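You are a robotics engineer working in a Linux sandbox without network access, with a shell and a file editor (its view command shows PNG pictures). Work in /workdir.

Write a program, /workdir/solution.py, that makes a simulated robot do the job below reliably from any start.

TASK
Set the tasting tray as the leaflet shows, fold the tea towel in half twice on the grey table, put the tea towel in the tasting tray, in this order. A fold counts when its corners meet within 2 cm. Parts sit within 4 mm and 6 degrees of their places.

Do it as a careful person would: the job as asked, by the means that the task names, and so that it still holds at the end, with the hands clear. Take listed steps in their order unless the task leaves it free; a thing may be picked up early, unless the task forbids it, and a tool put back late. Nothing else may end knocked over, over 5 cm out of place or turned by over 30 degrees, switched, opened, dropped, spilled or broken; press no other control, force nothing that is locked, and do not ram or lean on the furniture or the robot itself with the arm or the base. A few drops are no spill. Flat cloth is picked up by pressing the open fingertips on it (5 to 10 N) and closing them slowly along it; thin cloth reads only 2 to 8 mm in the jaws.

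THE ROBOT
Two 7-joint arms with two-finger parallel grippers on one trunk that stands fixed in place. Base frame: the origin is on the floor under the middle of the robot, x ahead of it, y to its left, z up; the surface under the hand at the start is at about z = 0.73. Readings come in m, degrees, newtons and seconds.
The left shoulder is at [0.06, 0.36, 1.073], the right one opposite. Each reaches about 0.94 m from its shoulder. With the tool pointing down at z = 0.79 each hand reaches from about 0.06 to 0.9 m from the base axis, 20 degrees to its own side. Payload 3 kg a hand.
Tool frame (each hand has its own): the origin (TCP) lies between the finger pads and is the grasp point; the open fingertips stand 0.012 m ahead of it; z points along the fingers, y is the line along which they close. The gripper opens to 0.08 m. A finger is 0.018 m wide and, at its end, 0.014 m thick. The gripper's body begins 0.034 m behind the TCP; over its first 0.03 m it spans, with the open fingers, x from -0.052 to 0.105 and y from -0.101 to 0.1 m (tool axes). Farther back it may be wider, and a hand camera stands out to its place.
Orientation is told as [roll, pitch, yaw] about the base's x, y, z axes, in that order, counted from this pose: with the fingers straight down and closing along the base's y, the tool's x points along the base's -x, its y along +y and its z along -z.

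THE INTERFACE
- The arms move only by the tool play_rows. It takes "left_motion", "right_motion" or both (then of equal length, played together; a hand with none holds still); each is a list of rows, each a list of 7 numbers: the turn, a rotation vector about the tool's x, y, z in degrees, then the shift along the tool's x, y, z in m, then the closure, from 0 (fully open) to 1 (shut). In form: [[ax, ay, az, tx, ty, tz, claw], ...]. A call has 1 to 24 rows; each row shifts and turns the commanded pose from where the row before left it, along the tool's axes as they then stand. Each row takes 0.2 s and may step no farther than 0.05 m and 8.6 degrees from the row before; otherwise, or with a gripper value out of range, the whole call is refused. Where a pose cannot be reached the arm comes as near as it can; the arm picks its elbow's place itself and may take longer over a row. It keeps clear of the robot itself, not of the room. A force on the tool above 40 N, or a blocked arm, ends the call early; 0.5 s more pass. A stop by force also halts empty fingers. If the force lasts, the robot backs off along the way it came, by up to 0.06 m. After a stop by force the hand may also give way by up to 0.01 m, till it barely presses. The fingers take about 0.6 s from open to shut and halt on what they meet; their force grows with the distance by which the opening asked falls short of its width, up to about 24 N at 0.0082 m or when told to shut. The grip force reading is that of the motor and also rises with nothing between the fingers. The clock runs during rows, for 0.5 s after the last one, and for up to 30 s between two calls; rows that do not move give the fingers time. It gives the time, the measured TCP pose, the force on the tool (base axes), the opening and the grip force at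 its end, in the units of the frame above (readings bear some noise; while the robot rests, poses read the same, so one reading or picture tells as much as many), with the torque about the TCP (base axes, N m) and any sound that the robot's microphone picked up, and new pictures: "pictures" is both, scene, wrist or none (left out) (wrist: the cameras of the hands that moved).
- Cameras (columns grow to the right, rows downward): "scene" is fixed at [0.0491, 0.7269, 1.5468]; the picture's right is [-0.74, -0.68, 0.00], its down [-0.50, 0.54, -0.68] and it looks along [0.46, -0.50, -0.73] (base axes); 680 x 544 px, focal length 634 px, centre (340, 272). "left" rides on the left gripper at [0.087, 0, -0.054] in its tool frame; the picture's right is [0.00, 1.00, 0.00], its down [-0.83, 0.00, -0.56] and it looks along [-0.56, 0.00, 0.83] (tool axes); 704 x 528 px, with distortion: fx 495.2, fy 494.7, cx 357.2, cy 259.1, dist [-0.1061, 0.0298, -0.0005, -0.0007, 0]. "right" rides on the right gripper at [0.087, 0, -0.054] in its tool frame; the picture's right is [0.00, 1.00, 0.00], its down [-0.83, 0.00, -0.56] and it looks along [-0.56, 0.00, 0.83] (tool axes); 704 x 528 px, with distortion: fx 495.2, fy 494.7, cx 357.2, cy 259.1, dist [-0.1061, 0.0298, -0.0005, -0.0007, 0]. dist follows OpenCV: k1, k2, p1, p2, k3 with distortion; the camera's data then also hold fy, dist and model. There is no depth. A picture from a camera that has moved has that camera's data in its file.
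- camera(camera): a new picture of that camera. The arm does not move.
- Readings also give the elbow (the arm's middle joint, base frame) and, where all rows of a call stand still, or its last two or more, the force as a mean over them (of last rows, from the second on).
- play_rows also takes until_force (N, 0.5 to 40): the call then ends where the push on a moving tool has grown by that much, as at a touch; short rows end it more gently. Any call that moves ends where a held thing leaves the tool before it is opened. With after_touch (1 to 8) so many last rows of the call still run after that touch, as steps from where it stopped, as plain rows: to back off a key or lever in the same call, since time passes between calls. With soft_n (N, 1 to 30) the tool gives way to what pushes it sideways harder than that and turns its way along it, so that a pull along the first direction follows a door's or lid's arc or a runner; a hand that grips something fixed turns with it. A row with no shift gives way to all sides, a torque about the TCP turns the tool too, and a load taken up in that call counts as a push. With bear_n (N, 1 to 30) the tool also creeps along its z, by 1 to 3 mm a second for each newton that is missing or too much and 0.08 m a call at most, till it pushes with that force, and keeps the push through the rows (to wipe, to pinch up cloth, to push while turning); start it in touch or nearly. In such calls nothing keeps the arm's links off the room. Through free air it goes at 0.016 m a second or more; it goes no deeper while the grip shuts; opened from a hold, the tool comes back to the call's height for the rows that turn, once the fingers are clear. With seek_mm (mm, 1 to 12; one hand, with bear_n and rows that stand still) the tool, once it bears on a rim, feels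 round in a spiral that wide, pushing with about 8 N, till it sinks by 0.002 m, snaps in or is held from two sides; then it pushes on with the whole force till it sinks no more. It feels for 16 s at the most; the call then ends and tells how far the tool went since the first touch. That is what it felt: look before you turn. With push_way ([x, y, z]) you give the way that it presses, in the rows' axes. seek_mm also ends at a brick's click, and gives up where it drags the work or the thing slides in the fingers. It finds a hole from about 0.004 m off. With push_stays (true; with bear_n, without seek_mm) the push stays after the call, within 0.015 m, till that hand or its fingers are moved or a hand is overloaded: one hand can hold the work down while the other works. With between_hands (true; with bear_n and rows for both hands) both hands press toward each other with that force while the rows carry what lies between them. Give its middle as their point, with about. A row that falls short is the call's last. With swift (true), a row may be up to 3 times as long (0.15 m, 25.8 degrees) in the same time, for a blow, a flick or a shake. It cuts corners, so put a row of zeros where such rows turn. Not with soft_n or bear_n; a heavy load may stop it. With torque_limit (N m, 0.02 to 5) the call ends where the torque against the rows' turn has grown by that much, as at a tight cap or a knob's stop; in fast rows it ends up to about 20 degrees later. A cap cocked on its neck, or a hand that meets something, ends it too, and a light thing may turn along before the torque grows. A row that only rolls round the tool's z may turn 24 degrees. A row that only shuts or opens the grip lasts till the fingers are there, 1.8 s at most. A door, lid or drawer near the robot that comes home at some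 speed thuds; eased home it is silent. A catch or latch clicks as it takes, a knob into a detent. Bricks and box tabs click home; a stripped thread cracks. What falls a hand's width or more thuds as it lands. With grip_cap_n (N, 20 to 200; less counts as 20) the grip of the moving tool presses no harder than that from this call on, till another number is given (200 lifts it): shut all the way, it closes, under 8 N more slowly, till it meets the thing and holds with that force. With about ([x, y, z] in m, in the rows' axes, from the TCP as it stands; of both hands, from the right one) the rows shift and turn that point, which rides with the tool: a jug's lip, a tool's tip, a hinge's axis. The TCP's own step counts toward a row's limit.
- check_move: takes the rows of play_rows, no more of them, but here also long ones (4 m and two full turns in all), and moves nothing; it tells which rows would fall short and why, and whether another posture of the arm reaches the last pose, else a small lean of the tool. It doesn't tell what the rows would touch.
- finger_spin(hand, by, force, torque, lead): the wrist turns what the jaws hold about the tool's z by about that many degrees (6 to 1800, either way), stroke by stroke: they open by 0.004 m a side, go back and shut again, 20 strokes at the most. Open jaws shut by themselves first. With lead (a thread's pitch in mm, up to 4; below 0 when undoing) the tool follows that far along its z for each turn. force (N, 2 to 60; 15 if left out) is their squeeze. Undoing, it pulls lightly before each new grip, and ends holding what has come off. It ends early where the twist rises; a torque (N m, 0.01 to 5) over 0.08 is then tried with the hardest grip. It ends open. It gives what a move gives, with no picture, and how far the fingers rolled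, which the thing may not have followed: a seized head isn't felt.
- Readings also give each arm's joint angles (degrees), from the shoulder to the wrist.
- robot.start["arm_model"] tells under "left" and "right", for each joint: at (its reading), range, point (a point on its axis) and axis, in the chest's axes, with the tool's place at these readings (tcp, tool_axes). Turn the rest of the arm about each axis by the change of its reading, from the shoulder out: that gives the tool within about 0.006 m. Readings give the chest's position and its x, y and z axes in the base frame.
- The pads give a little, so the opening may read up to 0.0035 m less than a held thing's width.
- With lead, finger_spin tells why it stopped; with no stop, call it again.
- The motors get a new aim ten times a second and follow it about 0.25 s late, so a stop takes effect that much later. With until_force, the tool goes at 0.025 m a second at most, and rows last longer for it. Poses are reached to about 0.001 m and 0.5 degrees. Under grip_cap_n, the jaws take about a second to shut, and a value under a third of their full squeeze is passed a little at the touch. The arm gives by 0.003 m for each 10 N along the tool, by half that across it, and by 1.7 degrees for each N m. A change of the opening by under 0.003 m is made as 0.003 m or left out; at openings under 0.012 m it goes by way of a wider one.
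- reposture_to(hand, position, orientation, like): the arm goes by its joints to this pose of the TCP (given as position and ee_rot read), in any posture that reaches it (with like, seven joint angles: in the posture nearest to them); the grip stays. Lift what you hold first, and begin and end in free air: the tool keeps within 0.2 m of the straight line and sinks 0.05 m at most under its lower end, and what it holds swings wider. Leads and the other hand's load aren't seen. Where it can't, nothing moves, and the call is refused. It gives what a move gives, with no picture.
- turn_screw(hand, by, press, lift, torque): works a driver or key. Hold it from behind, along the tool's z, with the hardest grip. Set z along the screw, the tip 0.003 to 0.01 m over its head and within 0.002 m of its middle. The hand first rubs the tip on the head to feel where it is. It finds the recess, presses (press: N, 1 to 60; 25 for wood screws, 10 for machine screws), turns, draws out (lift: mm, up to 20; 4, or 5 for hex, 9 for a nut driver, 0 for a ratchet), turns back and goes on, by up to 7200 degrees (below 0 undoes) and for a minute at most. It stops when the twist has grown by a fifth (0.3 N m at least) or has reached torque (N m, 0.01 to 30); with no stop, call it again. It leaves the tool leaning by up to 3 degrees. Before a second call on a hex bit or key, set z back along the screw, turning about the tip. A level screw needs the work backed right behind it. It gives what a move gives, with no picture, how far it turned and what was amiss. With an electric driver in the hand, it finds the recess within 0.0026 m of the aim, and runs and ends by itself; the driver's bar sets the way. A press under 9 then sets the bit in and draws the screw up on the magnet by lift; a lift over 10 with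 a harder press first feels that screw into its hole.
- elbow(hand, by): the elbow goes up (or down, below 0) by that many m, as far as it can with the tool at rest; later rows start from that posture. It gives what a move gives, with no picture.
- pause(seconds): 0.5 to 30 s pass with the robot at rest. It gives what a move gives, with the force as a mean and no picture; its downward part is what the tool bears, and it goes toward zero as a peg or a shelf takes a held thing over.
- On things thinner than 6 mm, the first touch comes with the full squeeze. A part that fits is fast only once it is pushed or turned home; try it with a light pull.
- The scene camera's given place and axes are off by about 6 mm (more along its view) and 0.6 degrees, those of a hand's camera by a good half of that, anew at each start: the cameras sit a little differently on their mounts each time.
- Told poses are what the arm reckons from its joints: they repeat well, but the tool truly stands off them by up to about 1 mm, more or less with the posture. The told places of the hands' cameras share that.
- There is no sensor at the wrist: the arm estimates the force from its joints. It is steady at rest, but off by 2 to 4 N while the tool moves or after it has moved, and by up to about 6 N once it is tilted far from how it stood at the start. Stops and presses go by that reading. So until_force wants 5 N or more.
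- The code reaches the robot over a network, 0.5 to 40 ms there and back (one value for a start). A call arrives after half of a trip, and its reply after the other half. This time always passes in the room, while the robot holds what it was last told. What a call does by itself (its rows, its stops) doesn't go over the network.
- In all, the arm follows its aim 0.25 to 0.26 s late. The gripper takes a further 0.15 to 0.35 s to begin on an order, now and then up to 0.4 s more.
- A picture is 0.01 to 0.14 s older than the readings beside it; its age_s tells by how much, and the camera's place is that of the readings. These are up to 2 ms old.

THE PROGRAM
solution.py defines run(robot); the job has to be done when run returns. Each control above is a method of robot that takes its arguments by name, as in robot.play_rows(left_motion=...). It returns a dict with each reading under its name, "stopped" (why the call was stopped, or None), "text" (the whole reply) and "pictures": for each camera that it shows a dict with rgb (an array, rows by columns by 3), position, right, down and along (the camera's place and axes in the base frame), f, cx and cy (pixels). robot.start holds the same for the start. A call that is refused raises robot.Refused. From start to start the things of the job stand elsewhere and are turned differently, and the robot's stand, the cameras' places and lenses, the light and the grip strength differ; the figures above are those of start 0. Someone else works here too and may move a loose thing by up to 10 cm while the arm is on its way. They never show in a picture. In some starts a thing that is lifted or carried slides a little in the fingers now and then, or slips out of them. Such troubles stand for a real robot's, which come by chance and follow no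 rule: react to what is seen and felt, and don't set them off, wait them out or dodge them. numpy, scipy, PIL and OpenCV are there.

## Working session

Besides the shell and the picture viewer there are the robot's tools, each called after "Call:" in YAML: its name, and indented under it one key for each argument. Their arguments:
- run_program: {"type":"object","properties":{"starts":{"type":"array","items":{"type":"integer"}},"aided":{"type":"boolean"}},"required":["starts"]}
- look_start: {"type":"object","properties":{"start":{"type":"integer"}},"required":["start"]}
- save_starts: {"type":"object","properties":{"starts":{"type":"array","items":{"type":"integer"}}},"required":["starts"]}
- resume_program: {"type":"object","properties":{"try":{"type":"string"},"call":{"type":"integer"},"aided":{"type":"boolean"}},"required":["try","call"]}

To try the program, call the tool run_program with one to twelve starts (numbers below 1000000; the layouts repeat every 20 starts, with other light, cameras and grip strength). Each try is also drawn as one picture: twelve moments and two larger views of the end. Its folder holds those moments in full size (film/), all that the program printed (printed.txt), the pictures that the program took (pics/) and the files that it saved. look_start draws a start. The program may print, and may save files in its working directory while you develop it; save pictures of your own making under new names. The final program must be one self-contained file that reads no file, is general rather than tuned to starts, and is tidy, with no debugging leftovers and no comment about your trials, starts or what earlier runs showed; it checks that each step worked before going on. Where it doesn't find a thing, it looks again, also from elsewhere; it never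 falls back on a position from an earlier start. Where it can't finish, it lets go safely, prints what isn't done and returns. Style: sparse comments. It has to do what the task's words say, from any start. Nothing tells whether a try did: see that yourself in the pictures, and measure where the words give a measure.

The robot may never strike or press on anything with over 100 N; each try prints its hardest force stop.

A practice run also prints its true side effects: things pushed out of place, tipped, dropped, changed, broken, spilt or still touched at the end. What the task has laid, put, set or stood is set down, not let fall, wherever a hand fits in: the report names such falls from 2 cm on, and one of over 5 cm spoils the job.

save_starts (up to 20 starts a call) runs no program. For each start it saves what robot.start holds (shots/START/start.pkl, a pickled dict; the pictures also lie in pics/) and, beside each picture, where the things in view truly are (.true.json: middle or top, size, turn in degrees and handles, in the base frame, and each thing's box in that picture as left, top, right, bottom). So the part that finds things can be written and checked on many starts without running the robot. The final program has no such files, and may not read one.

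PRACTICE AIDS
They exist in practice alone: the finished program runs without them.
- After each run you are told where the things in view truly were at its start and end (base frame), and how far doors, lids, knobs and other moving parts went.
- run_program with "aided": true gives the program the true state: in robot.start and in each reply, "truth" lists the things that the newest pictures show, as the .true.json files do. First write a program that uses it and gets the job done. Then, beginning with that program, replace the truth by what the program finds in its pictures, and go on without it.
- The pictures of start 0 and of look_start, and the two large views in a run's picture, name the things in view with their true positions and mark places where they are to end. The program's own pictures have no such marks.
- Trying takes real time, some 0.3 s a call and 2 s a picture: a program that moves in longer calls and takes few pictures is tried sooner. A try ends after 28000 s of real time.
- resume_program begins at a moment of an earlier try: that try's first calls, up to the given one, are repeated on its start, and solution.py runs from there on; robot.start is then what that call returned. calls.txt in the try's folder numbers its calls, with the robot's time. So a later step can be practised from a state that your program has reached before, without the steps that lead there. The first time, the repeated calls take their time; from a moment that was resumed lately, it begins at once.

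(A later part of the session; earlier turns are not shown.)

View /workdir/view/a.png

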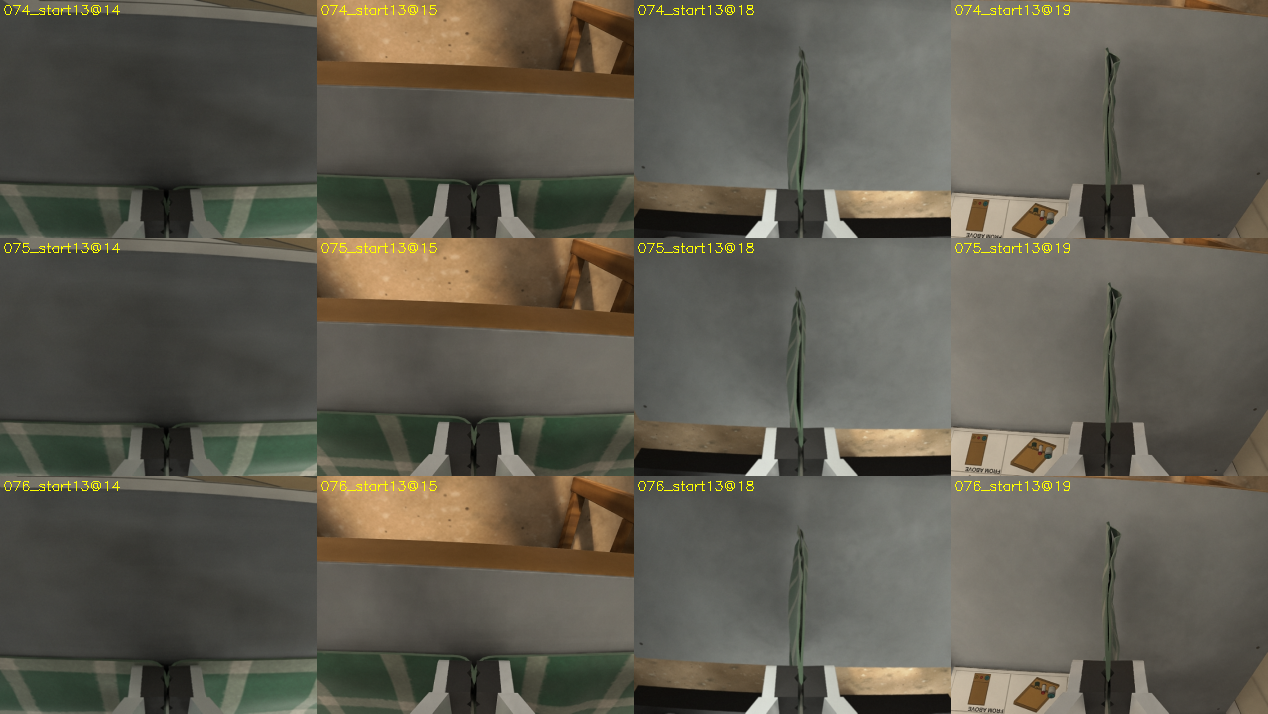

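```bash
cd /workdir && wc -l src/*.py && cp -r src bak/src_076 && cat src/60_towel.py
```

```text
   75 src/00_head.py
  147 src/10_view.py
  261 src/20_parts.py
  287 src/30_arms.py
  360 src/40_tray.py
  141 src/50_cloth.py
  472 src/60_towel.py
 1743 total

# ---------------------------------------------------------------- folding the towel

# Axes to lean the hand about: any, the one that keeps both fingertips equally high, and the pinched ridge.
ANY, LEVEL, RIDGE = tuple(range(0, 360, 30)), (90, 270), (0, 180)
FACING = {"left": -90.0, "right": 90.0}
OUTWARD = {"left": np.array([0.0, 1.0]), "right": np.array([0.0, -1.0])}
# A pinch leaves creases, so the fingers keep this far from the corners.
BEAK, FLAP, INSET = 0.058, 0.047, 0.029


@dataclass
class Grip:
    xy: np.ndarray
    yaw: float
    opening: float = 0.05
    still: tuple = (0.0, 0.0)


def sides(corners):
    """Lengths of the left, far, right and near side."""
    return np.linalg.norm(np.roll(corners, -1, 0) - corners, axis=1)


def diagonals(corners):
    return np.linalg.norm(corners[:2] - corners[2:], axis=1)


def crease(corners):
    """(middle, heading, length) of the line that best folds the left corners onto the right ones, and each half's length."""
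    middle, spans = corners.mean(0), corners[:2] - corners[:1:-1]
    offset = (corners[1] + corners[2] - corners[0] - corners[3]) / 2
    guess = heading(offset)
    turn = min(np.arange(guess - 10, guess + 10, 0.1), key=lambda t: (offset @ way(t + 90)) ** 2 + np.mean((spans @ way(t)) ** 2))
    return middle, turn, np.linalg.norm(offset), np.linalg.norm(spans, axis=1).mean() / 2


def splay(gap):
    """The pitch that keeps the wrists apart."""
    return -19 * ramp(gap, 0.27, 0.17)


def pair(middle, stages):
    """Both hands on one ridge, cameras outward, at each (height, gap, way from the right hand to the left)."""
    paths = {hand: [] for hand in HANDS}
    for height, gap, turn in stages:
        for hand, yaw in (("left", turn - 180), ("right", turn)):
            paths[hand].append((at(np.asarray(middle) - gap / 2 * way(yaw), height), tool(yaw, splay(gap))))
    return paths


def abreast(y, gap, places):
    """Points for both hands, side by side, at each (x, height)."""
    return {hand: [at(np.array([x, y]) + gap / 2 * OUTWARD[hand], z) for x, z in places] for hand in HANDS}


class TowelFolder:
    def __init__(self, bench):
        self.bench, self.arms = bench, bench.arms
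        self.folds = 0
        self.spreads = 0
        self.pulls = 0
        self.crimped = False
        self.lined_up = False
        self.place = bench.tray.spot(0.13, 0.5)

    # The free part of the table: from its near edge to the leaflet, and leftwards from the tray.
    @property
    def near(self):
        edge = self.bench.near_edge
        return edge[0] + edge[1] * (self.right + 0.3) if edge else self.bench.tray.row[0] - 0.093

    @property
    def far(self):
        feet = [self.bench.leaflet_x(self.right + y) for y in (0.05, 0.45)] if self.bench.leaflet else []
        return min(feet + [self.near + 0.42])

    @property
    def right(self):
        return max(self.bench.tray.spot(ahead, 0.105)[1] for ahead in (-0.04, 0.32))

    @property
    def lane(self):
        return float(np.clip(0.52, self.near + 0.17, self.far - 0.17))

    def centre_line(self, room):
        """Where both arms work easily on something that needs this much room from the tray."""
        return max(self.right + room, np.interp(self.near, (0.25, 0.47), (-0.02, 0.08)))

    def posture(self, hand, point, yaw, bearings=ANY, pitch=0.0):
        """(cost, axes) with the least lean that the arm needs here, about one of these axes."""
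        body = hand_points(0.05)
        body = body[body[:, 2] < -0.03]
        best = (np.inf, None)
        for lean in range(0, 41 if bearings == LEVEL else 76, 5):
            if lean / 40 > best[0]:
                break
            for bearing in bearings if lean else (0,):
                axes = Rotation.from_rotvec(np.radians(lean) * np.r_[way(yaw + bearing), 0]).as_matrix() @ tool(yaw, pitch)
                effort = strain(hand, point, axes)
                cost = lean / (15 if bearings == LEVEL else 40) + effort ** 2 + 10 * max(0.0, effort - 0.7)
                if cost < best[0]:
                    points = body @ axes.T + point
                    over = points[points[:, 0] > self.near - 0.01, 2].min(initial=2) - TABLE
                    cost += 10 * ramp(min(self.bench.room(points), over), 0.01, -0.01)
                    best = min(best, (cost, axes), key=lambda b: b[0])
        return best

    def yaw(self, hand):
        return heading(self.arms.axes(hand)[:, 1]) - 90

    def holding(self, hand):
        return self.arms.opening[hand] == 0 and 0.0008 < self.arms.width(hand) < 0.025

    def lead(self, paths, yaws, step=0.03, bearings=ANY, pitch=0.0):
        """Carry the towel along straight legs."""
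        poses = {hand: [] for hand in paths}
        last = {hand: self.arms.point(hand) for hand in paths}
        for goals in zip(*paths.values()):
            count = int(max(np.linalg.norm(goal - last[hand]) for hand, goal in zip(paths, goals)) / 0.15) + 1
            for hand, goal in zip(paths, goals):
                points = np.linspace(last[hand], goal, count + 1)[1:]
                poses[hand] += [(p, self.posture(hand, p, yaws[hand], bearings, pitch)[1]) for p in points]
                last[hand] = goal
        self.carry(poses, step)

    def carry(self, poses, step):
        stopped = self.arms.follow(poses, step)
        if stopped or not all(map(self.holding, poses)):
            raise Trouble(f"the towel was not carried through ({stopped})")
        if any(np.linalg.norm(self.arms.point(hand) - path[-1][0]) > 0.02 for hand, path in poses.items()):
            raise Trouble("a hand fell short with the towel")

    def press(self, hand, depth):
        """Feel down for the cloth and press on it."""
        arms = self.arms
        if not arms.move(hand, at(arms.point(hand), 0.004), step=0.004, until_force=8):
            raise Trouble("the fingers did not reach the towel")
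        arms.shift([hand], -depth * UP)
        note("   press", hand, round((arms.point(hand)[2] - TABLE) * 1e3, 1), arms.force(hand), arms.now[hand + "_ee_rot"])

    def work_fingers(self, openings, still):
        """Open or shut slowly while pressing; a stop by force halts the fingers, so go on after it."""
        for _ in range(3):
            stroke = max(abs(self.arms.width(hand) - opening) for hand, opening in openings.items())
            if not self.arms.grip_each(openings, int(stroke / 0.005) + 1 if np.any(list(still.values())) else 3, still):
                break
            note("  halted", [self.arms.width(h) for h in openings])
        self.arms.grip_each(openings)

    def bite(self, depth, still):
        """Press, shut the fingers and lift a little; still tells for each hand which finger keeps its place."""
        arms, hands = self.arms, list(still)
        for hand in hands:
            self.press(hand, depth)
        self.work_fingers(dict.fromkeys(hands, 0.0), still)
        arms.shift(hands, 0.02 * UP, 0.005)
        note("  pinched", [arms.width(h) for h in hands])
        if not all(map(self.holding, hands)):
            raise Trouble("the towel is not in the fingers")

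    def hover(self, grips, pile=0.025):
        """Bring the fingers just over the cloth; pile is how high it may lie there."""
        for hand, grip in grips.items():
            self.arms.opening[hand] = grip.opening
            axes = self.posture(hand, at(grip.xy, 0.013), grip.yaw, LEVEL)[1]
            self.bench.travel(hand, at(grip.xy, pile + 0.05), axes, step=0.048)
            self.arms.move(hand, at(grip.xy, pile + 0.015), axes, 0.02)

    def pinch(self, grips, pile=0.025, depth=0.0025):
        self.hover(grips, pile)
        self.bite(depth, {hand: grip.still for hand, grip in grips.items()})

    def tip_grip(self, hand, tip):
        """A ridge that runs towards the tip does not bend it over."""
        xy = tip.point + BEAK * tip.inward
        yaw = min((wrap(heading(tip.inward) + turn) for turn in (0, 180)),
                  key=lambda y: self.posture(hand, at(xy, 0.013), y, LEVEL)[0] + abs(wrap(y - FACING[hand])) / 200)
        note("  tip", hand, (tip.point * 1e3).round(), round(tip.angle), round(yaw))
        return {hand: Grip(xy, yaw)}

    def lift_off(self, hands):
        self.arms.follow({h: [(p, self.posture(h, p, self.yaw(h))[1])] for h in hands for p in [self.arms.point(h) + 0.07 * UP]}, 0.02)

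    def let_go(self, hands):
        self.arms.grip(hands, 0.045)
        self.lift_off(hands)

    def cloth_at(self, hand, xy, distance, yaw=0.0):
        view = self.bench.look_at(hand, at(xy + 0.11 * distance * way(yaw)), distance, yaw)
        return Cloth(view, Grid.around(xy, 0.42, 0.001), self.bench.tray)

    def look(self):
        """The whole towel, with both hands clear of it."""
        bench = self.bench
        elsewhere = [bench.tray.spot(*spot) for spot in ((0.13, 0.5), (0.18, 0.05), (0.2, 0.75), (0.0, 0.3), (0.35, 0.3))]
        for xy in [self.place] + elsewhere:
            for distance in ((0.52, 0.42, 0.34)[self.folds], 0.56, 0.62):
                hand, other = HANDS if xy[1] > self.right + 0.03 else HANDS[::-1]
                if dist(self.arms.point(other), PARK[other]) > 0.02:
                    bench.park(other)
                cloth = self.cloth_at(hand, xy, distance)
                if cloth.area < 0.004:
                    break
                self.place = xy = cloth.middle
                if cloth.whole or distance > 0.6:
                    return cloth
        raise Trouble("the towel was not found")

    def fetch(self, cloth):
        """Bring the towel over from the tray's side."""
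        self.bench.park("left")
        self.pinch({"right": Grip(cloth.deepest(), 90.0, 0.04)}, 0.06)
        above = at((self.lane, self.right + 0.3), 0.45)
        self.lead({"right": [at(self.arms.point("right"), 0.45), above, at(above, 0.07)]}, FACING)
        self.let_go(["right"])
        self.place = above[:2]

    def trail(self, sense):
        """Let the towel hang from the left hand and draw it out along the table; the tip of its tail is a corner."""
        start = np.array([self.lane, self.right + 0.39 - 0.31 * sense])
        end = start + [0, 0.62 * sense]
        held = self.arms.point("left")
        self.lead({"left": [at((3 * held[:2] + start) / 4, 0.3), at(start, 0.56)]}, FACING, 0.04)
        self.arms.wait(1.0)
        rec(self, "hang")
        arc = ((0.12, 0.51), (0.32, 0.42), (0.46, 0.3), (0.56, 0.16), (0.62, 0.04))
        self.lead({"left": [at(start + [0, run * sense], height) for run, height in arc]}, FACING, 0.035)
        self.place = end - [0, 0.22 * sense]
        if sense < 0:
            self.let_go(["left"])
        for back in (0.42, 0.28):
            cloth = self.cloth_at("right" if sense > 0 else "left", end - [0, back * sense], 0.46, 20 * sense)
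            tail = cloth.farthest(end)
            rec(self, "tail", tail=tail.point, length=dist(tail.point, end), angle=tail.angle)
            if cloth.area > 0.004 and dist(tail.point, end) > back - 0.12:
                return tail, dist(tail.point, end)
        raise Trouble("the towel's tail was not seen")

    def open_out(self, cloth):
        """Get hold of two opposite corners and lay the towel down as two triangles."""
        if self.posture("left", at(cloth.deepest(), 0.013), -90, LEVEL)[0] > 4:
            return self.fetch(cloth)
        first = {"left": Grip(cloth.deepest(), -45.0, 0.035)} if self.folds else self.tip_grip("left", cloth.farthest(cloth.middle + [0.05, 0]))
        self.pinch(first, 0.04)
        self.folds = self.spreads = self.slides = 0
        for least in (0.42, 0.4, 0.33):
            self.pinch(self.tip_grip("left", self.trail(-1)[0]))
            tail, length = self.trail(1)
            if length > least:
                break
            self.bench.park("right")
            self.let_go(["left"])
            self.pinch(self.tip_grip("left", tail))
        else:
            raise Trouble("the towel does not hang out")
        self.pinch(self.tip_grip("right", tail))
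        gap = min(dist(*map(self.arms.point, HANDS)) + 0.005, np.hypot(LONG, SHORT) - 2 * BEAK)
        y, end = self.centre_line(0.125 + gap / 2), np.clip(0.36, self.near + 0.05, self.far - 0.29)
        self.lead({hand: [self.arms.point(hand) + 0.08 * UP] for hand in HANDS}, {hand: self.yaw(hand) for hand in HANDS})
        self.lead(abreast(y, gap, [(self.lane, 0.32), (self.far - 0.03, 0.3)]), FACING)
        self.arms.wait(0.5)
        rec(self, "diagonal", gap=gap)
        self.lead(abreast(y, gap, self.downhill(end, 0.025)), FACING)
        self.let_go(HANDS)
        self.place = np.array([end + 0.12, y])

    def downhill(self, end, height):
        """From before the leaflet towards the robot, gently at first so that the tail trails."""
        return [(end + (self.far - 0.03 - end) * run, height + (0.27 - height) * drop)
                for run, drop in ((1, 1), (0.68, 0.8), (0.38, 0.54), (0.14, 0.24), (0, 0))]

    def over_edge(self, y, gap, hang, yaws, end, height, pitch=0.0):
        """Let the cloth down in front of the table and draw it over the edge, so that its tail cannot tuck under."""
        self.lead(abreast(y, gap, [(self.near - 0.035, hang + 0.05)]), yaws, 0.03, RIDGE, pitch)
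        self.arms.wait(0.5)
        reach = hang - 0.06
        places = [(-0.03, reach), (0.5 * reach, max(0.6 * reach, height + 0.03)), (reach, height + 0.018), (end, height)]
        self.lead(abreast(y, gap, [(self.near + x, z) for x, z in places]), yaws, 0.02, RIDGE, pitch)

    def edge_grip(self, cloth, tip, along, side):
        """At this end of a long edge, which runs along from it with the towel on that side."""
        ring = cloth.outline[np.abs(np.linalg.norm(cloth.outline - tip, axis=1) - 0.058) < 0.002]
        border = unit(ring[(ring @ side).argmax()] - tip) if len(ring) else side
        if border @ along < 0.45:
            return Grip(tip + 0.013 * along + 0.028 * side, heading(along), 0.036)
        return Grip(tip + 0.025 * unit(along + border), heading(along), 0.045)

    def tauten(self, longest, force=6):
        """Draw the hands apart until the towel between them is straight; returns their gap."""
        arms = self.arms
        line = arms.point("left") - arms.point("right")
        arms.shift(["left"], unit(line) * (longest - np.linalg.norm(line)), 0.005, until_force=force)
        note("  span", round(np.linalg.norm(line), 3), round(dist(*map(arms.point, HANDS)), 3), [arms.width(h) for h in HANDS])
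        return dist(*map(arms.point, HANDS))

    def spread(self, cloth, ends, side):
        """Hang the towel from its far long edge and lay it flat, the same face up."""
        arms = self.arms
        self.spreads, self.pulls, self.crimped = self.spreads + 1, 0, False
        right, left = sorted(ends, key=lambda p: p[1])
        along = unit(left - right)
        grips = {"left": self.edge_grip(cloth, left, -along, side), "right": self.edge_grip(cloth, right, along, side)}
        self.pinch(grips)
        rec(self, "edge", grips={h: [g.xy, g.yaw, g.opening] for h, g in grips.items()})
        gap, y = dist(*map(arms.point, HANDS)), self.centre_line(0.27)
        self.lead({hand: [arms.point(hand) + np.r_[0.05 * side, 0.12]] for hand in HANDS}, {hand: self.yaw(hand) for hand in HANDS})
        self.lead(abreast(y, gap, [(self.lane, 0.34)]), FACING)
        gap = self.tauten(LONG - 0.02) - 0.008
        rec(self, "hung")
        self.over_edge(y, gap, SHORT, FACING, 0.3, 0.045)
        # A step back on the way down turns the pinched border outward; opening under pressure then undoes the pinch.
        self.lead(abreast(y, gap, [(self.near + x, z) for x, z in ((0.3, 0.034), (0.292, 0.019), (0.3, 0.019))]), FACING, 0.008, LEVEL)
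        rec(self, "laid")
        for hand in HANDS:
            self.press(hand, 0.002)
        self.work_fingers(dict.fromkeys(HANDS, 0.036), dict.fromkeys(HANDS, (-1.0, 0.0)))
        self.lift_off(HANDS)
        self.place = np.array([self.near + 0.18, y])

    def crimp(self, corners):
        """Raise a low ridge behind each far corner and draw it out again; that takes out an upward curl."""
        self.crimped = True
        along, side = unit(corners[1] - corners[2]), unit(corners[0] + corners[3] - corners[1] - corners[2])
        self.hover({"left": Grip(corners[1] - 0.018 * along + 0.035 * side, heading(-along)),
                    "right": Grip(corners[2] + 0.018 * along + 0.035 * side, heading(along))})
        for hand in HANDS:
            self.press(hand, 0.002)
        for opening in (0.034, 0.07):
            self.work_fingers(dict.fromkeys(HANDS, opening), dict.fromkeys(HANDS, side))
        self.lift_off(HANDS)

    def square_up(self, corners):
        """Press on the ends of the shorter diagonal and draw them apart."""
        arms = self.arms
        self.pulls += 1
        lengths = diagonals(corners)
        ends = dict(zip(HANDS, corners[lengths.argmin()::2]))
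        ways = {hand: unit(end - corners.mean(0)) for hand, end in ends.items()}
        self.hover({hand: Grip(ends[hand] - 0.04 * ways[hand], FACING[hand], 0.012) for hand in HANDS})
        for hand in HANDS:
            self.press(hand, 0.002)
        pull = np.ptp(lengths) / 2 + V["spring"]
        arms.follow({hand: [(arms.point(hand) + np.r_[pull / 2 * ways[hand], 0], arms.axes(hand))] for hand in HANDS}, 0.002)
        rec(self, "pulled", pull=pull)
        self.lift_off(HANDS)

    def slide(self, hand, xy, yaw, goals):
        """Press the open fingers on the cloth and slide it through these (xy, yaw)."""
        arms = self.arms
        arms.opening[hand] = 0.08
        self.bench.travel(hand, at(xy, 0.07), tool(yaw), step=0.048)
        arms.move(hand, at(xy, 0.035), tool(yaw), 0.02)
        self.press(hand, 0.001)
        height = arms.point(hand)[2] - TABLE
        arms.follow({hand: [(at(p, height), tool(turned)) for p, turned in goals]}, 0.012)
        note("   slid", arms.force(hand))
        arms.shift([hand], 0.07 * UP, 0.02)

    def fold(self, corners):
        """Pinch a ridge between the left and the right half, let both hang, and lay them down one on the other."""
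        arms = self.arms
        opening, depth = ((0.05, 0.0025), (V["open2"], V["depth2"]))[self.folds]
        middle, turn, width, half = crease(corners)
        gap = width - 2 * INSET
        arms.opening = dict.fromkeys(HANDS, opening)
        arms.follow({hand: [(at(arms.point(hand), 0.3), tool(FACING[hand] - 45))] for hand in HANDS}, 0.048)
        arms.follow({hand: [(p + np.r_[0.12 * OUTWARD[hand], 0.05], axes), (p, axes), (at(p, 0.07), axes)]
                     for hand, [(p, axes)] in pair(middle, [(0.2, gap, turn)]).items()})
        goal = pair(middle, [(0.034, gap, turn)])
        for _ in range(2):
            stopped = arms.follow(goal, 0.02)
            if not stopped and all(dist(arms.point(hand), goal[hand][0][0]) < 0.002 for hand in HANDS):
                break
        else:
            raise Trouble("the hands did not reach the fold")
        self.bite(depth, dict.fromkeys(HANDS, (0.0, 0.0)))
        rec(self, "held")
        self.folds += 1
        gap = dist(*map(arms.point, HANDS)) + 0.001
        y = self.centre_line(0.14 + gap / 2)
        self.carry(pair(middle, [(half + 0.045, gap, turn)]), 0.02)
        self.carry(pair((middle[0], (y + middle[1]) / 2), [(half + 0.05, gap, 45), (half + 0.05, gap, 90)]), 0.03)
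        rec(self, "hung")
        self.over_edge(y, gap, half, FACING, half + 0.025, 0.022, splay(gap))
        rec(self, "laid")
        self.place, self.lined_up = np.array([self.near + 0.03 + half / 2, y]), False
        arms.grip(HANDS, 0.02)
        arms.shift(HANDS, np.array([0.04, 0, 0.002]), 0.01)
        arms.shift(HANDS, 0.08 * UP)

    def line_up(self, corners):
        """Slide the packet beside the tray, with its last fold towards the tray."""
        tray, middle = self.bench.tray, corners.mean(0)
        facing = heading(corners[1] + corners[2] - corners[0] - corners[3])
        self.place, self.lined_up = tray.spot(0.175, 0.22), True
        self.bench.park("left")
        self.slide("right", middle, facing + 180, [((middle + self.place) / 2 + [0, 0.02], tray.yaw + 90), (self.place, tray.yaw + 90)])

    def put_in_tray(self, corners):
        """Take the packet by its last fold and draw it over the tray's side."""
        arms, tray = self.arms, self.bench.tray
        onward = unit(corners[2] + corners[3] - corners[0] - corners[1])
        self.bench.park("left")
        self.pinch({"right": Grip((corners[2] + corners[3]) / 2 - 0.019 * onward, heading(onward) + 90, 0.05, -onward)}, depth=0.003)
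        rec(self, "held")
        self.place = tray.spot(0.185, 0)
        path = [at(tray.spot(0.185, left), height) for left, height in ((0.18, 0.09), (0.12, 0.09), (0.03, 0.07), (-0.05, 0.03))]
        self.lead({"right": path}, {"right": tray.yaw}, 0.015)
        arms.grip(["right"], 0.025)
        arms.shift(["right"], np.r_[0.018 * way(tray.yaw - 90), 0.004], 0.006)
        arms.shift(["right"], 0.07 * UP, 0.02)

    def is_rectangle(self, cloth, corners, width, length, slack, ragged):
        turn = heading(corners[0] + corners[1] - corners[2] - corners[3]) - 90
        return (cloth.whole and abs(turn) < 20 and cloth.raggedness(corners) < ragged
                and np.abs(sides(corners) - [width, length] * 2).max() < slack)

    def step(self):
        """Look, and do what the towel's shape calls for; returns whether it lies folded in the tray."""
        cloth = self.look()
        corners = cloth.corners()
        note("LOOK", self.folds, "area %.4f" % cloth.area, cloth.whole, (sides(corners) * 1e3).round(), (diagonals(corners) * 1e3).round(), "rag %.0f" % (cloth.raggedness(corners) * 1e3), spy(self, False))
        rec(self, "look", False, corners=corners, folds=self.folds, area=cloth.area, rag=cloth.raggedness(corners))
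        if self.folds == 2 and self.bench.tray.gap(cloth.middle) < -0.05:
            return True
        if self.folds == 2 and self.lined_up and self.is_rectangle(cloth, corners, LONG / 2, SHORT / 2, 0.05, 0.04):
            self.put_in_tray(corners)
        elif self.folds == 2 and self.is_rectangle(cloth, corners, SHORT / 2, LONG / 2, 0.05, 0.04):
            self.line_up(corners)
        elif self.folds == 1 and self.is_rectangle(cloth, corners, LONG / 2, SHORT, 0.04, 0.04):
            self.fold(corners)
        elif self.is_rectangle(cloth, corners, SHORT, LONG, 0.04, 0.035) and not self.crimped:
            self.crimp(corners)
        elif self.is_rectangle(cloth, corners, SHORT, LONG, 0.022, V["rag"]):
            self.folds = 0
            if np.ptp(diagonals(corners)) > 0.007 and self.pulls < 3:
                self.square_up(corners)
            else:
                self.fold(corners)
        elif not self.folds and self.spreads < 3 and (edge := cloth.long_edge()):
            self.spread(cloth, *edge)
        else:
            self.open_out(cloth)
        return False

    def recover(self):
        """Lower what is held onto the table and get the hands clear."""
        arms = self.arms
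        held = [hand for hand in HANDS if self.holding(hand)]
        if held:
            middle = np.mean([arms.point(hand) for hand in held], axis=0)
            self.place = np.array([self.lane, np.clip(middle[1], self.right + 0.27, self.right + 0.45)])
            by = self.place - middle[:2]
            for height in (max(middle[2] - TABLE, 0.3), 0.06) if middle[2] > TABLE + 0.1 or middle[0] < self.near + 0.1 else ():
                arms.follow({h: [(p, self.posture(h, p, self.yaw(h))[1])] for h in held for p in [at(arms.point(h)[:2] + by, height)]}, 0.03)
                by = np.zeros(2)
        low = [hand for hand in HANDS if arms.point(hand)[2] < TABLE + 0.1]
        if low:
            self.let_go(low)
        for hand in HANDS:
            arms.untangle(hand)

    def run(self):
        for _ in range(40):
            try:
                if self.step():
                    return
            except Trouble as trouble:
                note("TROUBLE", trouble)
                self.recover()
        raise Trouble("the towel could not be folded")
```

```bash
cd /workdir && cat src/30_arms.py src/50_cloth.py
```

```text
# ---------------------------------------------------------------- the arms

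def hand_points(width):
    """The hand with its camera, in the tool's axes."""
    tip = block((-0.009, 0.009), (width / 2, width / 2 + 0.014), (-0.005, 0.012))
    root = block((-0.012, 0.012), (width / 2 + 0.008, width / 2 + 0.026), (-0.034, -0.014))
    return np.r_[tip, root, tip * [1, -1, 1], root * [1, -1, 1],
                 block((-0.026, 0.026), (-0.103, 0.103), (-0.034, -0.034)),
                 block((-0.03, 0.03), (-0.103, 0.103), (-0.11, -0.07), 0.04),
                 block((-0.053, -0.026), (-0.019, 0.019), (-0.08, -0.043), 0.013),
                 block((0.072, 0.112), (-0.016, 0.016), (-0.08, -0.044), 0.014),
                 block((0.03, 0.07), (0, 0), (-0.07, -0.07), 0.02),
                 block((-0.05, 0.05), (-0.05, 0.05), (-0.26, -0.11), 0.05)]


def strain(hand, point, axes):
    """0 where the arm stands easily, over 1 where it cannot stand."""
    reach = point - 0.207 * axes[:, 2] - SHOULDER[hand]
    outward = unit(reach - axes[:, 2] * (reach @ axes[:, 2]))
    span = np.linalg.norm(reach - 0.088 * outward)
    twist = np.degrees(np.arctan2(np.cross(-axes[:, 0], outward) @ axes[:, 2], -axes[:, 0] @ outward))
    inward = twist if hand == "right" else -twist
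    return max(0.0, (0.29 - span) / 0.075, (span - 0.64) / 0.07, (-inward - 85) / 28, (inward - 120) / 50)


def own_yaw(hand, yaw):
    """This yaw, counted within the range of the hand's last joint."""
    middle = 50 if hand == "right" else -50
    return middle + wrap(yaw - middle)


def between(a, b, t):
    turn = Rotation.from_matrix(a[1].T @ b[1]).as_rotvec()
    return a[0] + (b[0] - a[0]) * t, a[1] @ Rotation.from_rotvec(turn * t).as_matrix()


class Arms:
    def __init__(self, robot):
        self.robot, self.now = robot, robot.start
        self.opening = {h: 0.08 if self.width(h) > 0.07 else 0.0 for h in HANDS}
        self.mount = {h: np.zeros(6) for h in HANDS}
        self.lens = {h: np.linalg.inv(frame(*self.pose(h))) @ camera_frame(self.now["pictures"][h]) for h in HANDS}

    def point(self, hand):
        return np.array(self.now[hand + "_position"], float)

    def axes(self, hand):
        roll, pitch, yaw = self.now[hand + "_ee_rot"]
        return tool(yaw, pitch, roll)

    def pose(self, hand):
        return self.point(hand), self.axes(hand)

    def width(self, hand):
        return self.now[hand + "_gripper_width"]

    def force(self, hand):
        return np.array(self.now[hand + "_contact_force"], float)

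    def look(self, hand):
        picture = self.robot.camera(camera=hand)["pictures"][hand]
        return View(picture, self.lens[hand], self.width(hand), self.mount[hand])

    def play(self, rows, **options):
        """Play rows for each hand; returns why they stopped early, if they did."""
        for k in range(0, len(next(iter(rows.values()))), 24):
            motions = {hand + "_motion": some[k:k + 24] for hand, some in rows.items()}
            self.now = self.robot.play_rows(pictures="none", **motions, **options)
            if self.now["stopped"]:
                return self.now["stopped"]
        return None

    def follow(self, paths, step=0.04, **options):
        """Lead each hand through its (point, axes) poses, in step with the other."""
        last = {hand: self.pose(hand) for hand in paths}
        rows = {hand: [] for hand in paths}
        for goals in zip(*paths.values()):
            legs = {hand: (last[hand], (np.asarray(p, float), axes)) for hand, (p, axes) in zip(paths, goals)}
            count = int(np.ceil(max(max(np.linalg.norm(b[0] - a[0]) / step, 1e-3,
                                        np.degrees(Rotation.from_matrix(a[1].T @ b[1]).magnitude()) / 8)
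                                    for a, b in legs.values())))
            for hand, leg in legs.items():
                for k in range(count):
                    (p, axes), (q, turned) = between(*leg, k / count), between(*leg, (k + 1) / count)
                    turn = Rotation.from_matrix(axes.T @ turned).as_rotvec(degrees=True)
                    rows[hand].append([*turn.tolist(), *((q - p) @ axes).tolist(), 1 - self.opening[hand] / 0.08])
                last[hand] = leg[1]
        return self.play(rows, **options)

    def move(self, hand, point, axes=None, step=0.04, **options):
        return self.follow({hand: [(point, self.axes(hand) if axes is None else axes)]}, step, **options)

    def shift(self, hands, by, step=0.04, **options):
        return self.follow({h: [(self.point(h) + by, self.axes(h))] for h in hands}, step, **options)

    def settle(self, hand, point, axes, step=0.02):
        for _ in range(3):
            stopped = self.move(hand, point, axes, step)
            if stopped or np.linalg.norm(self.point(hand) - point) < 0.0007:
                return stopped
        return None

    def grip(self, hands, opening, rows=1):
        return self.grip_each(dict.fromkeys(hands, opening), rows)

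    def grip_each(self, openings, rows=1, still=None):
        """Set each hand's opening; the finger on the side that its still points to keeps its place."""
        steps = {}
        for hand, opening in openings.items():
            side = np.sign(np.dot(still[hand], self.axes(hand)[:2, 1])) if still else 0
            widths = np.linspace(min(self.width(hand), 0.08), opening, rows + 1)
            steps[hand] = [[0.0, 0.0, 0.0, 0.0, float((a - b) / 2 * side), 0.0, float(np.clip(1 - b / 0.08, 0, 1))]
                           for a, b in zip(widths, widths[1:])]
            self.opening[hand] = opening
        return self.play(steps)

    def wait(self, seconds):
        self.now = self.robot.pause(seconds=seconds)

    def untangle(self, hand):
        """Near its limits an arm swings the elbow out and keeps it there; bring it back in free air."""
        joints = self.now[hand + "_joint angles"]
        if abs(joints[2]) > 60 or abs(joints[0]) > 90:
            try:
                self.now = self.robot.reposture_to(hand=hand, position=PARK[hand].tolist(), orientation=[0, 0, 0],
                                                   like=[0, -20, 0, 140, 0, 60, 0])
            except self.robot.Refused:
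                pass


class Bench:
    """What is known of the table, and how to move over it."""

    def __init__(self, robot):
        self.arms = Arms(robot)
        self.tray = None
        self.near_edge = None
        self.leaflet = None
        self.loose = {}
        self.seated = []

    def foot_of(self, part):
        return at(self.tray.pocket(part.pocket), part.seat) if part in self.seated else self.loose.get(part)

    def leaflet_x(self, y):
        return self.leaflet[0] + self.leaflet[1] * y

    def room(self, points, without=()):
        """The least gap between these points and the things on the table."""
        height, gaps = points[:, 2] - TABLE, [np.ones(len(points))]
        for part in LEAFLET_ORDER:
            foot = self.foot_of(part)
            if foot is not None and part not in without:
                gaps.append(np.maximum(np.linalg.norm(points[:, :2] - foot[:2], axis=1) - part.radius,
                                       points[:, 2] - foot[2] - part.height))
        if self.tray and "tray" not in without:
            local = self.tray.local(points)
            gaps.append(np.maximum(self.tray.gap(points), height - np.where(local[:, 0] > 0.04, WALL, DECK)))
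        if self.leaflet and self.tray:
            before = (self.leaflet_x(points[:, 1]) + 0.5 * height - points[:, 0]) * 0.89 - 0.004
            gaps.append(np.max([before, height - 0.27, 0.11 - self.tray.local(points)[:, 1]], axis=0))
        return float(np.min(gaps))

    def travel(self, hand, point, axes, load=None, without=(), margin=0.012, step=0.04):
        """Go up, across and down, as low as clears everything; it ends higher if there is no room."""
        arms = self.arms
        body = hand_points(max(arms.width(hand), arms.opening[hand]))
        body = body if load is None else np.r_[body, load]
        point = np.array(point, float)
        while self.room(body @ axes.T + point, without) < min(margin, 0.008) and point[2] < 1.12:
            point[2] += 0.004
        start, goal = arms.pose(hand), (point, axes)
        detours = [0.0] if load is None or dist(start[0], point) < 0.1 else [0.0, 0.05, 0.1]
        sideways = np.cross(UP, unit((point - start[0]) * [1, 1, 0])) * np.sign(start[0][1] - point[1])
        yaws = [own_yaw(hand, heading(r[:, 1]) - 90) for r in (start[1], axes)]

        def route(level, detour):
            a, b = ((np.r_[p[:2], max(p[2], level)], r) for p, r in (start, goal))
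            if np.ptp(yaws) > 165:
                return [a, ((a[0] + b[0]) / 2, tool(np.mean(yaws))), b]
            return [a] + [(p + detour * sideways, r) for p, r in (between(a, b, t) for t in (0.3, 0.8)) if detour] + [b]

        def clear(poses):
            for a, b in zip(poses, poses[1:]):
                turn = np.degrees(Rotation.from_matrix(a[1].T @ b[1]).magnitude())
                for t in np.linspace(0, 1, int(max(dist(a[0], b[0]) / 0.012, turn / 6)) + 2):
                    p, r = between(a, b, t)
                    if self.room(body @ r.T + p, without) <= margin:
                        return False
            return True

        routes = (route(level, d) for level in np.arange(min(start[0][2], point[2]), 1.12, 0.01) for d in detours)
        path = next(filter(clear, routes), route(1.12, 0.0))
        path = ([path[0]] * 2 if path[0][0][2] > start[0][2] + 0.002 else []) + path[1:]
        path += [path[-1], goal] if path[-1][0][2] > point[2] + 0.002 else []
        stopped = arms.follow({hand: path}, step)
        if stopped or np.linalg.norm(arms.point(hand) - point) > 0.012:
            raise Trouble(f"the {hand} hand did not arrive ({stopped})")

    def park(self, hand):
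        self.travel(hand, PARK[hand], tool())
        self.arms.untangle(hand)

    def viewpoint(self, hand, target, distance, yaw=0.0, pitch=30.0):
        """A pose with the target in the middle of the hand's picture."""
        def cost(pose, change):
            tight = ramp(self.room(hand_points(0.08) @ pose[1].T + pose[0]), 0.03, 0.0)
            return change + 3 * strain(hand, *pose) ** 2 + 9 * tight

        options = []
        for turn in (0, -20, 20):
            for lean in range(-15, 56, 5):
                axes = tool(yaw + turn, lean)
                pose = (target - axes @ (LENS + distance * LENS_AXIS), axes)
                options.append((cost(pose, abs(lean - pitch) / 30 + abs(turn) / 30), pose))
        return min(options, key=lambda o: o[0])[1]

    def look_at(self, hand, target, distance, yaw=0.0, pitch=30.0):
        self.arms.opening[hand] = 0.08
        self.travel(hand, *self.viewpoint(hand, target, distance, yaw, pitch), margin=0.025, step=0.048)
        return self.arms.look(hand)

    def find_tray(self):
        places = [(0.5, -0.33), (0.42, -0.42), (0.62, -0.3), (0.4, -0.15), (0.6, -0.55), (0.55, 0.0), (0.45, -0.65)]
        for xy in ([self.tray.row] if self.tray else []) + places:
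            view = self.look_at("right", at(xy), 0.48)
            score, tray = spot_tray(view, Grid.around(xy, 0.36, 0.001), self.seated)
            note("tray", round(score, 2), tray)
            if score > 0.5:
                self.tray = tray
                return view
        raise Trouble("the tray was not found")

    def note_borders(self, view):
        low = self.tray.spot(0, 0.12) - [0.22, 0]
        edge, leaflet = spot_borders(view, Grid(low, low + [0.7, 0.55], 0.001))
        self.near_edge, self.leaflet = edge or self.near_edge, leaflet or self.leaflet

    def calibrate(self, hand, views, marks_in, layout, slack):
        """Fit the camera's offset on its mount; marks_in(view) gives the points of the layout that a view shows."""
        mount = self.arms.mount[hand]
        counts = {}
        for depth in (0.0, -0.005, 0.005, -0.01, 0.01):
            mount[:] = [0, 0, depth, 0, 0, 0]
            counts[depth] = sum(len(marks_in(view)) for view in views)
            if counts[depth] >= 2.5 * len(views):
                break
        mount[2] = max(counts, key=counts.get)
        for _ in range(2):
            marks = [marks_in(view) for view in views]
            if sum(len(m) > 1 for m in marks) < len(views) - 1:
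                return False
            fitted, misfit = fit_mount(list(zip(views, marks)), mount, layout, slack)
            note("mount", hand, np.round(fitted * 1e3, 1), round(misfit, 2), [len(m) for m in marks], counts)
            if misfit > 1.5:
                return False
            mount[:] = fitted
        return True

    def calibrate_right(self):
        """On the tray's pockets."""
        for _ in range(3):
            views = [self.find_tray()]
            views += [self.look_at("right", at(self.tray.row, DECK), distance, yaw, 15)
                      for yaw, distance in ((75, 0.24), (-75, 0.24), (0, 0.2))]
            layout = {k: at(self.tray.pocket(k), DECK) for k in range(3)}
            if self.calibrate("right", views, lambda view: fit_pockets(view, self.tray)[1], layout, 0.05):
                self.tray = fit_pockets(views[-1], self.tray)[0] or self.tray
                return
        raise Trouble("the views of the tray do not agree")

    def calibrate_left(self):
        """On the loose parts, whose places the right hand's camera has given."""
        self.park("right")
        known = {part: foot + UP * part.face[0][0] for part, foot in self.loose.items()}
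        target = np.mean(sorted(known.values(), key=lambda p: dist(p, SHOULDER["left"]))[:3], axis=0)
        views = [self.look_at("left", target, distance, yaw, 15) for yaw, distance in ((0, 0.42), (-100, 0.27), (-30, 0.25))]

        def marks_in(view):
            feet = {part: fit_part(view, part, foot) for part, foot in self.loose.items() if view.sees(known[part])}
            return {part: foot + UP * part.face[0][0] for part, foot in feet.items()
                    if foot is not None and dist(foot, known[part]) < 0.025}

        self.calibrate("left", views, marks_in, known, 0.002)
        self.park("left")



# ---------------------------------------------------------------- seeing the towel

LONG, SHORT = 0.44, 0.29


def normal(v):
    return np.array([-v[1], v[0]])


def disc(radius):
    return cv2.getStructuringElement(cv2.MORPH_ELLIPSE, (2 * radius + 1,) * 2)


@dataclass
class Tip:
    point: np.ndarray
    inward: np.ndarray
    angle: float


class Cloth:
    """The towel's outline on a level plane, as one picture shows it."""

    def __init__(self, view, grid, tray, height=0.003):
        self.grid = grid
        rgb, valid = view.chart(grid, height)
        r, b = hues(blur(rgb, 1.0))
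        grey = valid & (is_grey(r, b) > 0.5) & (rgb.mean(2) > 35)
        r, b = (v - (np.median(v[grey]) if grey.sum() > 2000 else 0) for v in (r, b))
        green = (-(r + b) / 2).astype(np.float32)
        local = tray.local(grid.points())
        allowed = valid & ~((local[..., 0] < 0.045) & (local[..., 1] < 0.125)) & (rgb.max(2) > 14)
        deep = allowed & (green > 0.15) & (r < -0.12) & (b < -0.05)
        deep = cv2.morphologyEx(deep.astype(np.uint8), cv2.MORPH_OPEN, disc(2))
        beside = cv2.dilate(deep, disc(12))
        bare = grey & (beside == 0) & (np.abs(green) < 0.05)
        green -= cv2.blur(green * bare, (81, 81)) / (cv2.blur(bare.astype(np.float32), (81, 81)) + 0.01)
        # The pale stripes are only a little greener than the table.
        pale = allowed & (green > np.maximum(0.038, 0.45 * cv2.dilate(green * deep, disc(2)))) & (r < 0.05)
        mask = cv2.morphologyEx(pale.astype(np.uint8) & beside, cv2.MORPH_OPEN, disc(1))
        mask = cv2.morphologyEx(mask, cv2.MORPH_CLOSE, disc(7))
        contours = cv2.findContours(mask, cv2.RETR_EXTERNAL, cv2.CHAIN_APPROX_NONE)[0]
        contour = max(contours, key=cv2.contourArea, default=np.zeros((1, 1, 2), np.int32))
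        self.mask = cv2.drawContours(np.zeros_like(mask), [contour], 0, 1, -1)
        self.area = self.mask.sum() * grid.cell ** 2
        self.middle = grid.xy(ndimage.center_of_mass(self.mask))
        self.outline = ndimage.gaussian_filter1d(grid.xy(contour[:, 0, ::-1]), 1.5, axis=0, mode="wrap")
        self.seen = grid.read(cv2.erode(np.pad(valid[1:-1, 1:-1], 1).astype(np.uint8), disc(3)), self.outline) > 0.5
        self.whole = self.seen.mean() > 0.985
        a, c = slopes(blur(np.log(rgb[..., 0] + 8), 1.0))
        weave = (a + 1j * c) ** 4 / (a * a + c * c + 1e-6) ** 1.5 * cv2.erode(self.mask, disc(3))
        self.weave = [blur(v, 9) for v in (weave.real, weave.imag, np.abs(weave))]

    def covers(self, xy):
        return self.grid.read(self.mask, np.asarray(xy)) > 0.5

    def tips(self):
        """The outline's convex corners."""
        points = self.outline
        before, after = (np.roll(points, n, 0) - points for n in (28, -28))
        before, after = (v / (np.linalg.norm(v, axis=1)[:, None] + 1e-9) for v in (before, after))
        angle = np.degrees(np.arccos(np.clip((before * after).sum(1), -1, 1)))
        angle[~self.covers(points + 0.006 * (before + after)) | ~self.seen] = 180
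        sharp = (angle < 130) & (angle == ndimage.minimum_filter1d(angle, 61, mode="wrap"))
        return [Tip(points[k], unit(before[k] + after[k]), angle[k]) for k in np.nonzero(sharp)[0]]

    def farthest(self, origin):
        """The outline's tip that lies farthest from this point."""
        point = self.outline[np.linalg.norm(self.outline - origin[:2], axis=1).argmax()]
        ring = point + 0.055 * np.array([way(turn) for turn in range(0, 360, 3)])
        inside = self.covers(ring)
        return Tip(point, unit((ring[inside] - point).sum(0) + 0.01 * (self.middle - point)), 360 * inside.mean())

    def deepest(self):
        return self.grid.xy(np.unravel_index(cv2.distanceTransform(self.mask, cv2.DIST_L2, 3).argmax(), self.mask.shape))

    def checks(self, points):
        """The way that the checks run at these points, as a fourfold angle in complex form."""
        real, imag, total = (self.grid.read(v, points) for v in self.weave)
        return (real + 1j * imag) / (total + 1e-3)

    def long_edge(self):
        """(ends, way into the towel) of the neatest long edge that lies on top, across the table; the checks run with it."""
        best = (np.inf, None)
        for corner, end in permutations(self.tips(), 2):
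            along, length = unit(end.point - corner.point), dist(corner.point, end.point)
            side = np.sign(corner.inward @ normal(along)) * normal(along)
            if (70 < corner.angle < 122 and 0.4 < corner.inward @ along < 0.9 and end.inward @ along < -0.3
                    and abs(along[1]) > 0.6 and 0.8 * LONG < length < 1.06 * LONG):
                ways = self.checks(corner.point + 0.028 * side + np.arange(0.04, 0.27, 0.01)[:, None] * along)
                first = ways[:5].mean()
                parallel = (first / complex(*along) ** 4).real / (abs(first) + 0.02)
                steady = (ways[11:].mean() * first.conjugate()).real / (abs(first) + 0.1)
                flaws = abs(length - LONG) / 0.02 + sum(max(0, tip.angle - 98) for tip in (corner, end)) / 15 + 0.3 * side[0]
                note("   edge", (corner.point * 1e3).round(), (end.point * 1e3).round(), round(steady, 2), round(parallel, 2), round(flaws, 2))
                if parallel > 0.84 and steady > 0.38:
                    best = min(best, (flaws, ((corner.point, end.point), side)), key=lambda e: e[0])
        return best[1]

    def side(self, start, end):
        """The outline near the start of this side, as a line (point, direction)."""
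        along = unit(end - start)
        run, off = (self.outline - start) @ along, (self.outline - start) @ normal(along)
        step = np.roll(self.outline, 5, 0) - np.roll(self.outline, -5, 0)
        near = (run > 0.012) & (run < 0.08) & (np.abs(off) < 0.03) & self.seen
        near &= np.abs(step @ along) > 2 * np.abs(step @ normal(along))
        if near.sum() < 15:
            return None
        middle = np.median(self.outline[near], axis=0)
        if np.ptp(run[near]) < 0.04:
            return middle, along
        line = cv2.fitLine((self.outline[near] * 1e3).astype(np.float32), cv2.DIST_L1, 0, 0.01, 0.01).ravel()
        return line[2:] / 1e3, line[:2].astype(float)

    def corner(self, guess, first, second):
        """Where the two sides meet that run from about here in these directions, or None."""
        for _ in range(2):
            lines = [self.side(guess, guess + direction) for direction in (first, second)]
            if not all(lines) or abs(lines[0][1] @ normal(lines[1][1])) < 0.5:
                return None
            (p, u), (q, v) = lines
            guess = p + u * ((q - p) @ normal(v)) / (u @ normal(v))
        return guess

    def corners(self):
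        """Near left, far left, far right and near right, taking the outline for a rectangle."""
        box = cv2.boxPoints(cv2.minAreaRect((self.outline * 1e3).astype(np.float32))).astype(float) / 1e3
        middle = box.mean(0)
        box = sorted(box, key=lambda p: -heading(p - middle))
        box = [self.outline[((self.outline - middle) @ (unit(box[k] - box[k - 1]) + unit(box[k] - box[k - 3]))).argmax()]
               for k in range(4)]
        fitted = [self.corner(box[k], box[k - 1] - box[k], box[k - 3] - box[k]) for k in range(4)]
        return np.array([rough if fine is None else fine for rough, fine in zip(box, fitted)])

    def raggedness(self, corners):
        """How far the outline and the figure of these corners part."""
        figure = np.concatenate([np.linspace(corners[k - 1], corners[k], 150) for k in range(4)])
        gaps = np.linalg.norm(figure[:, None] - self.outline[::2], axis=2)
        return float(max(gaps.min(0).max(), gaps.min(1).max()))
```

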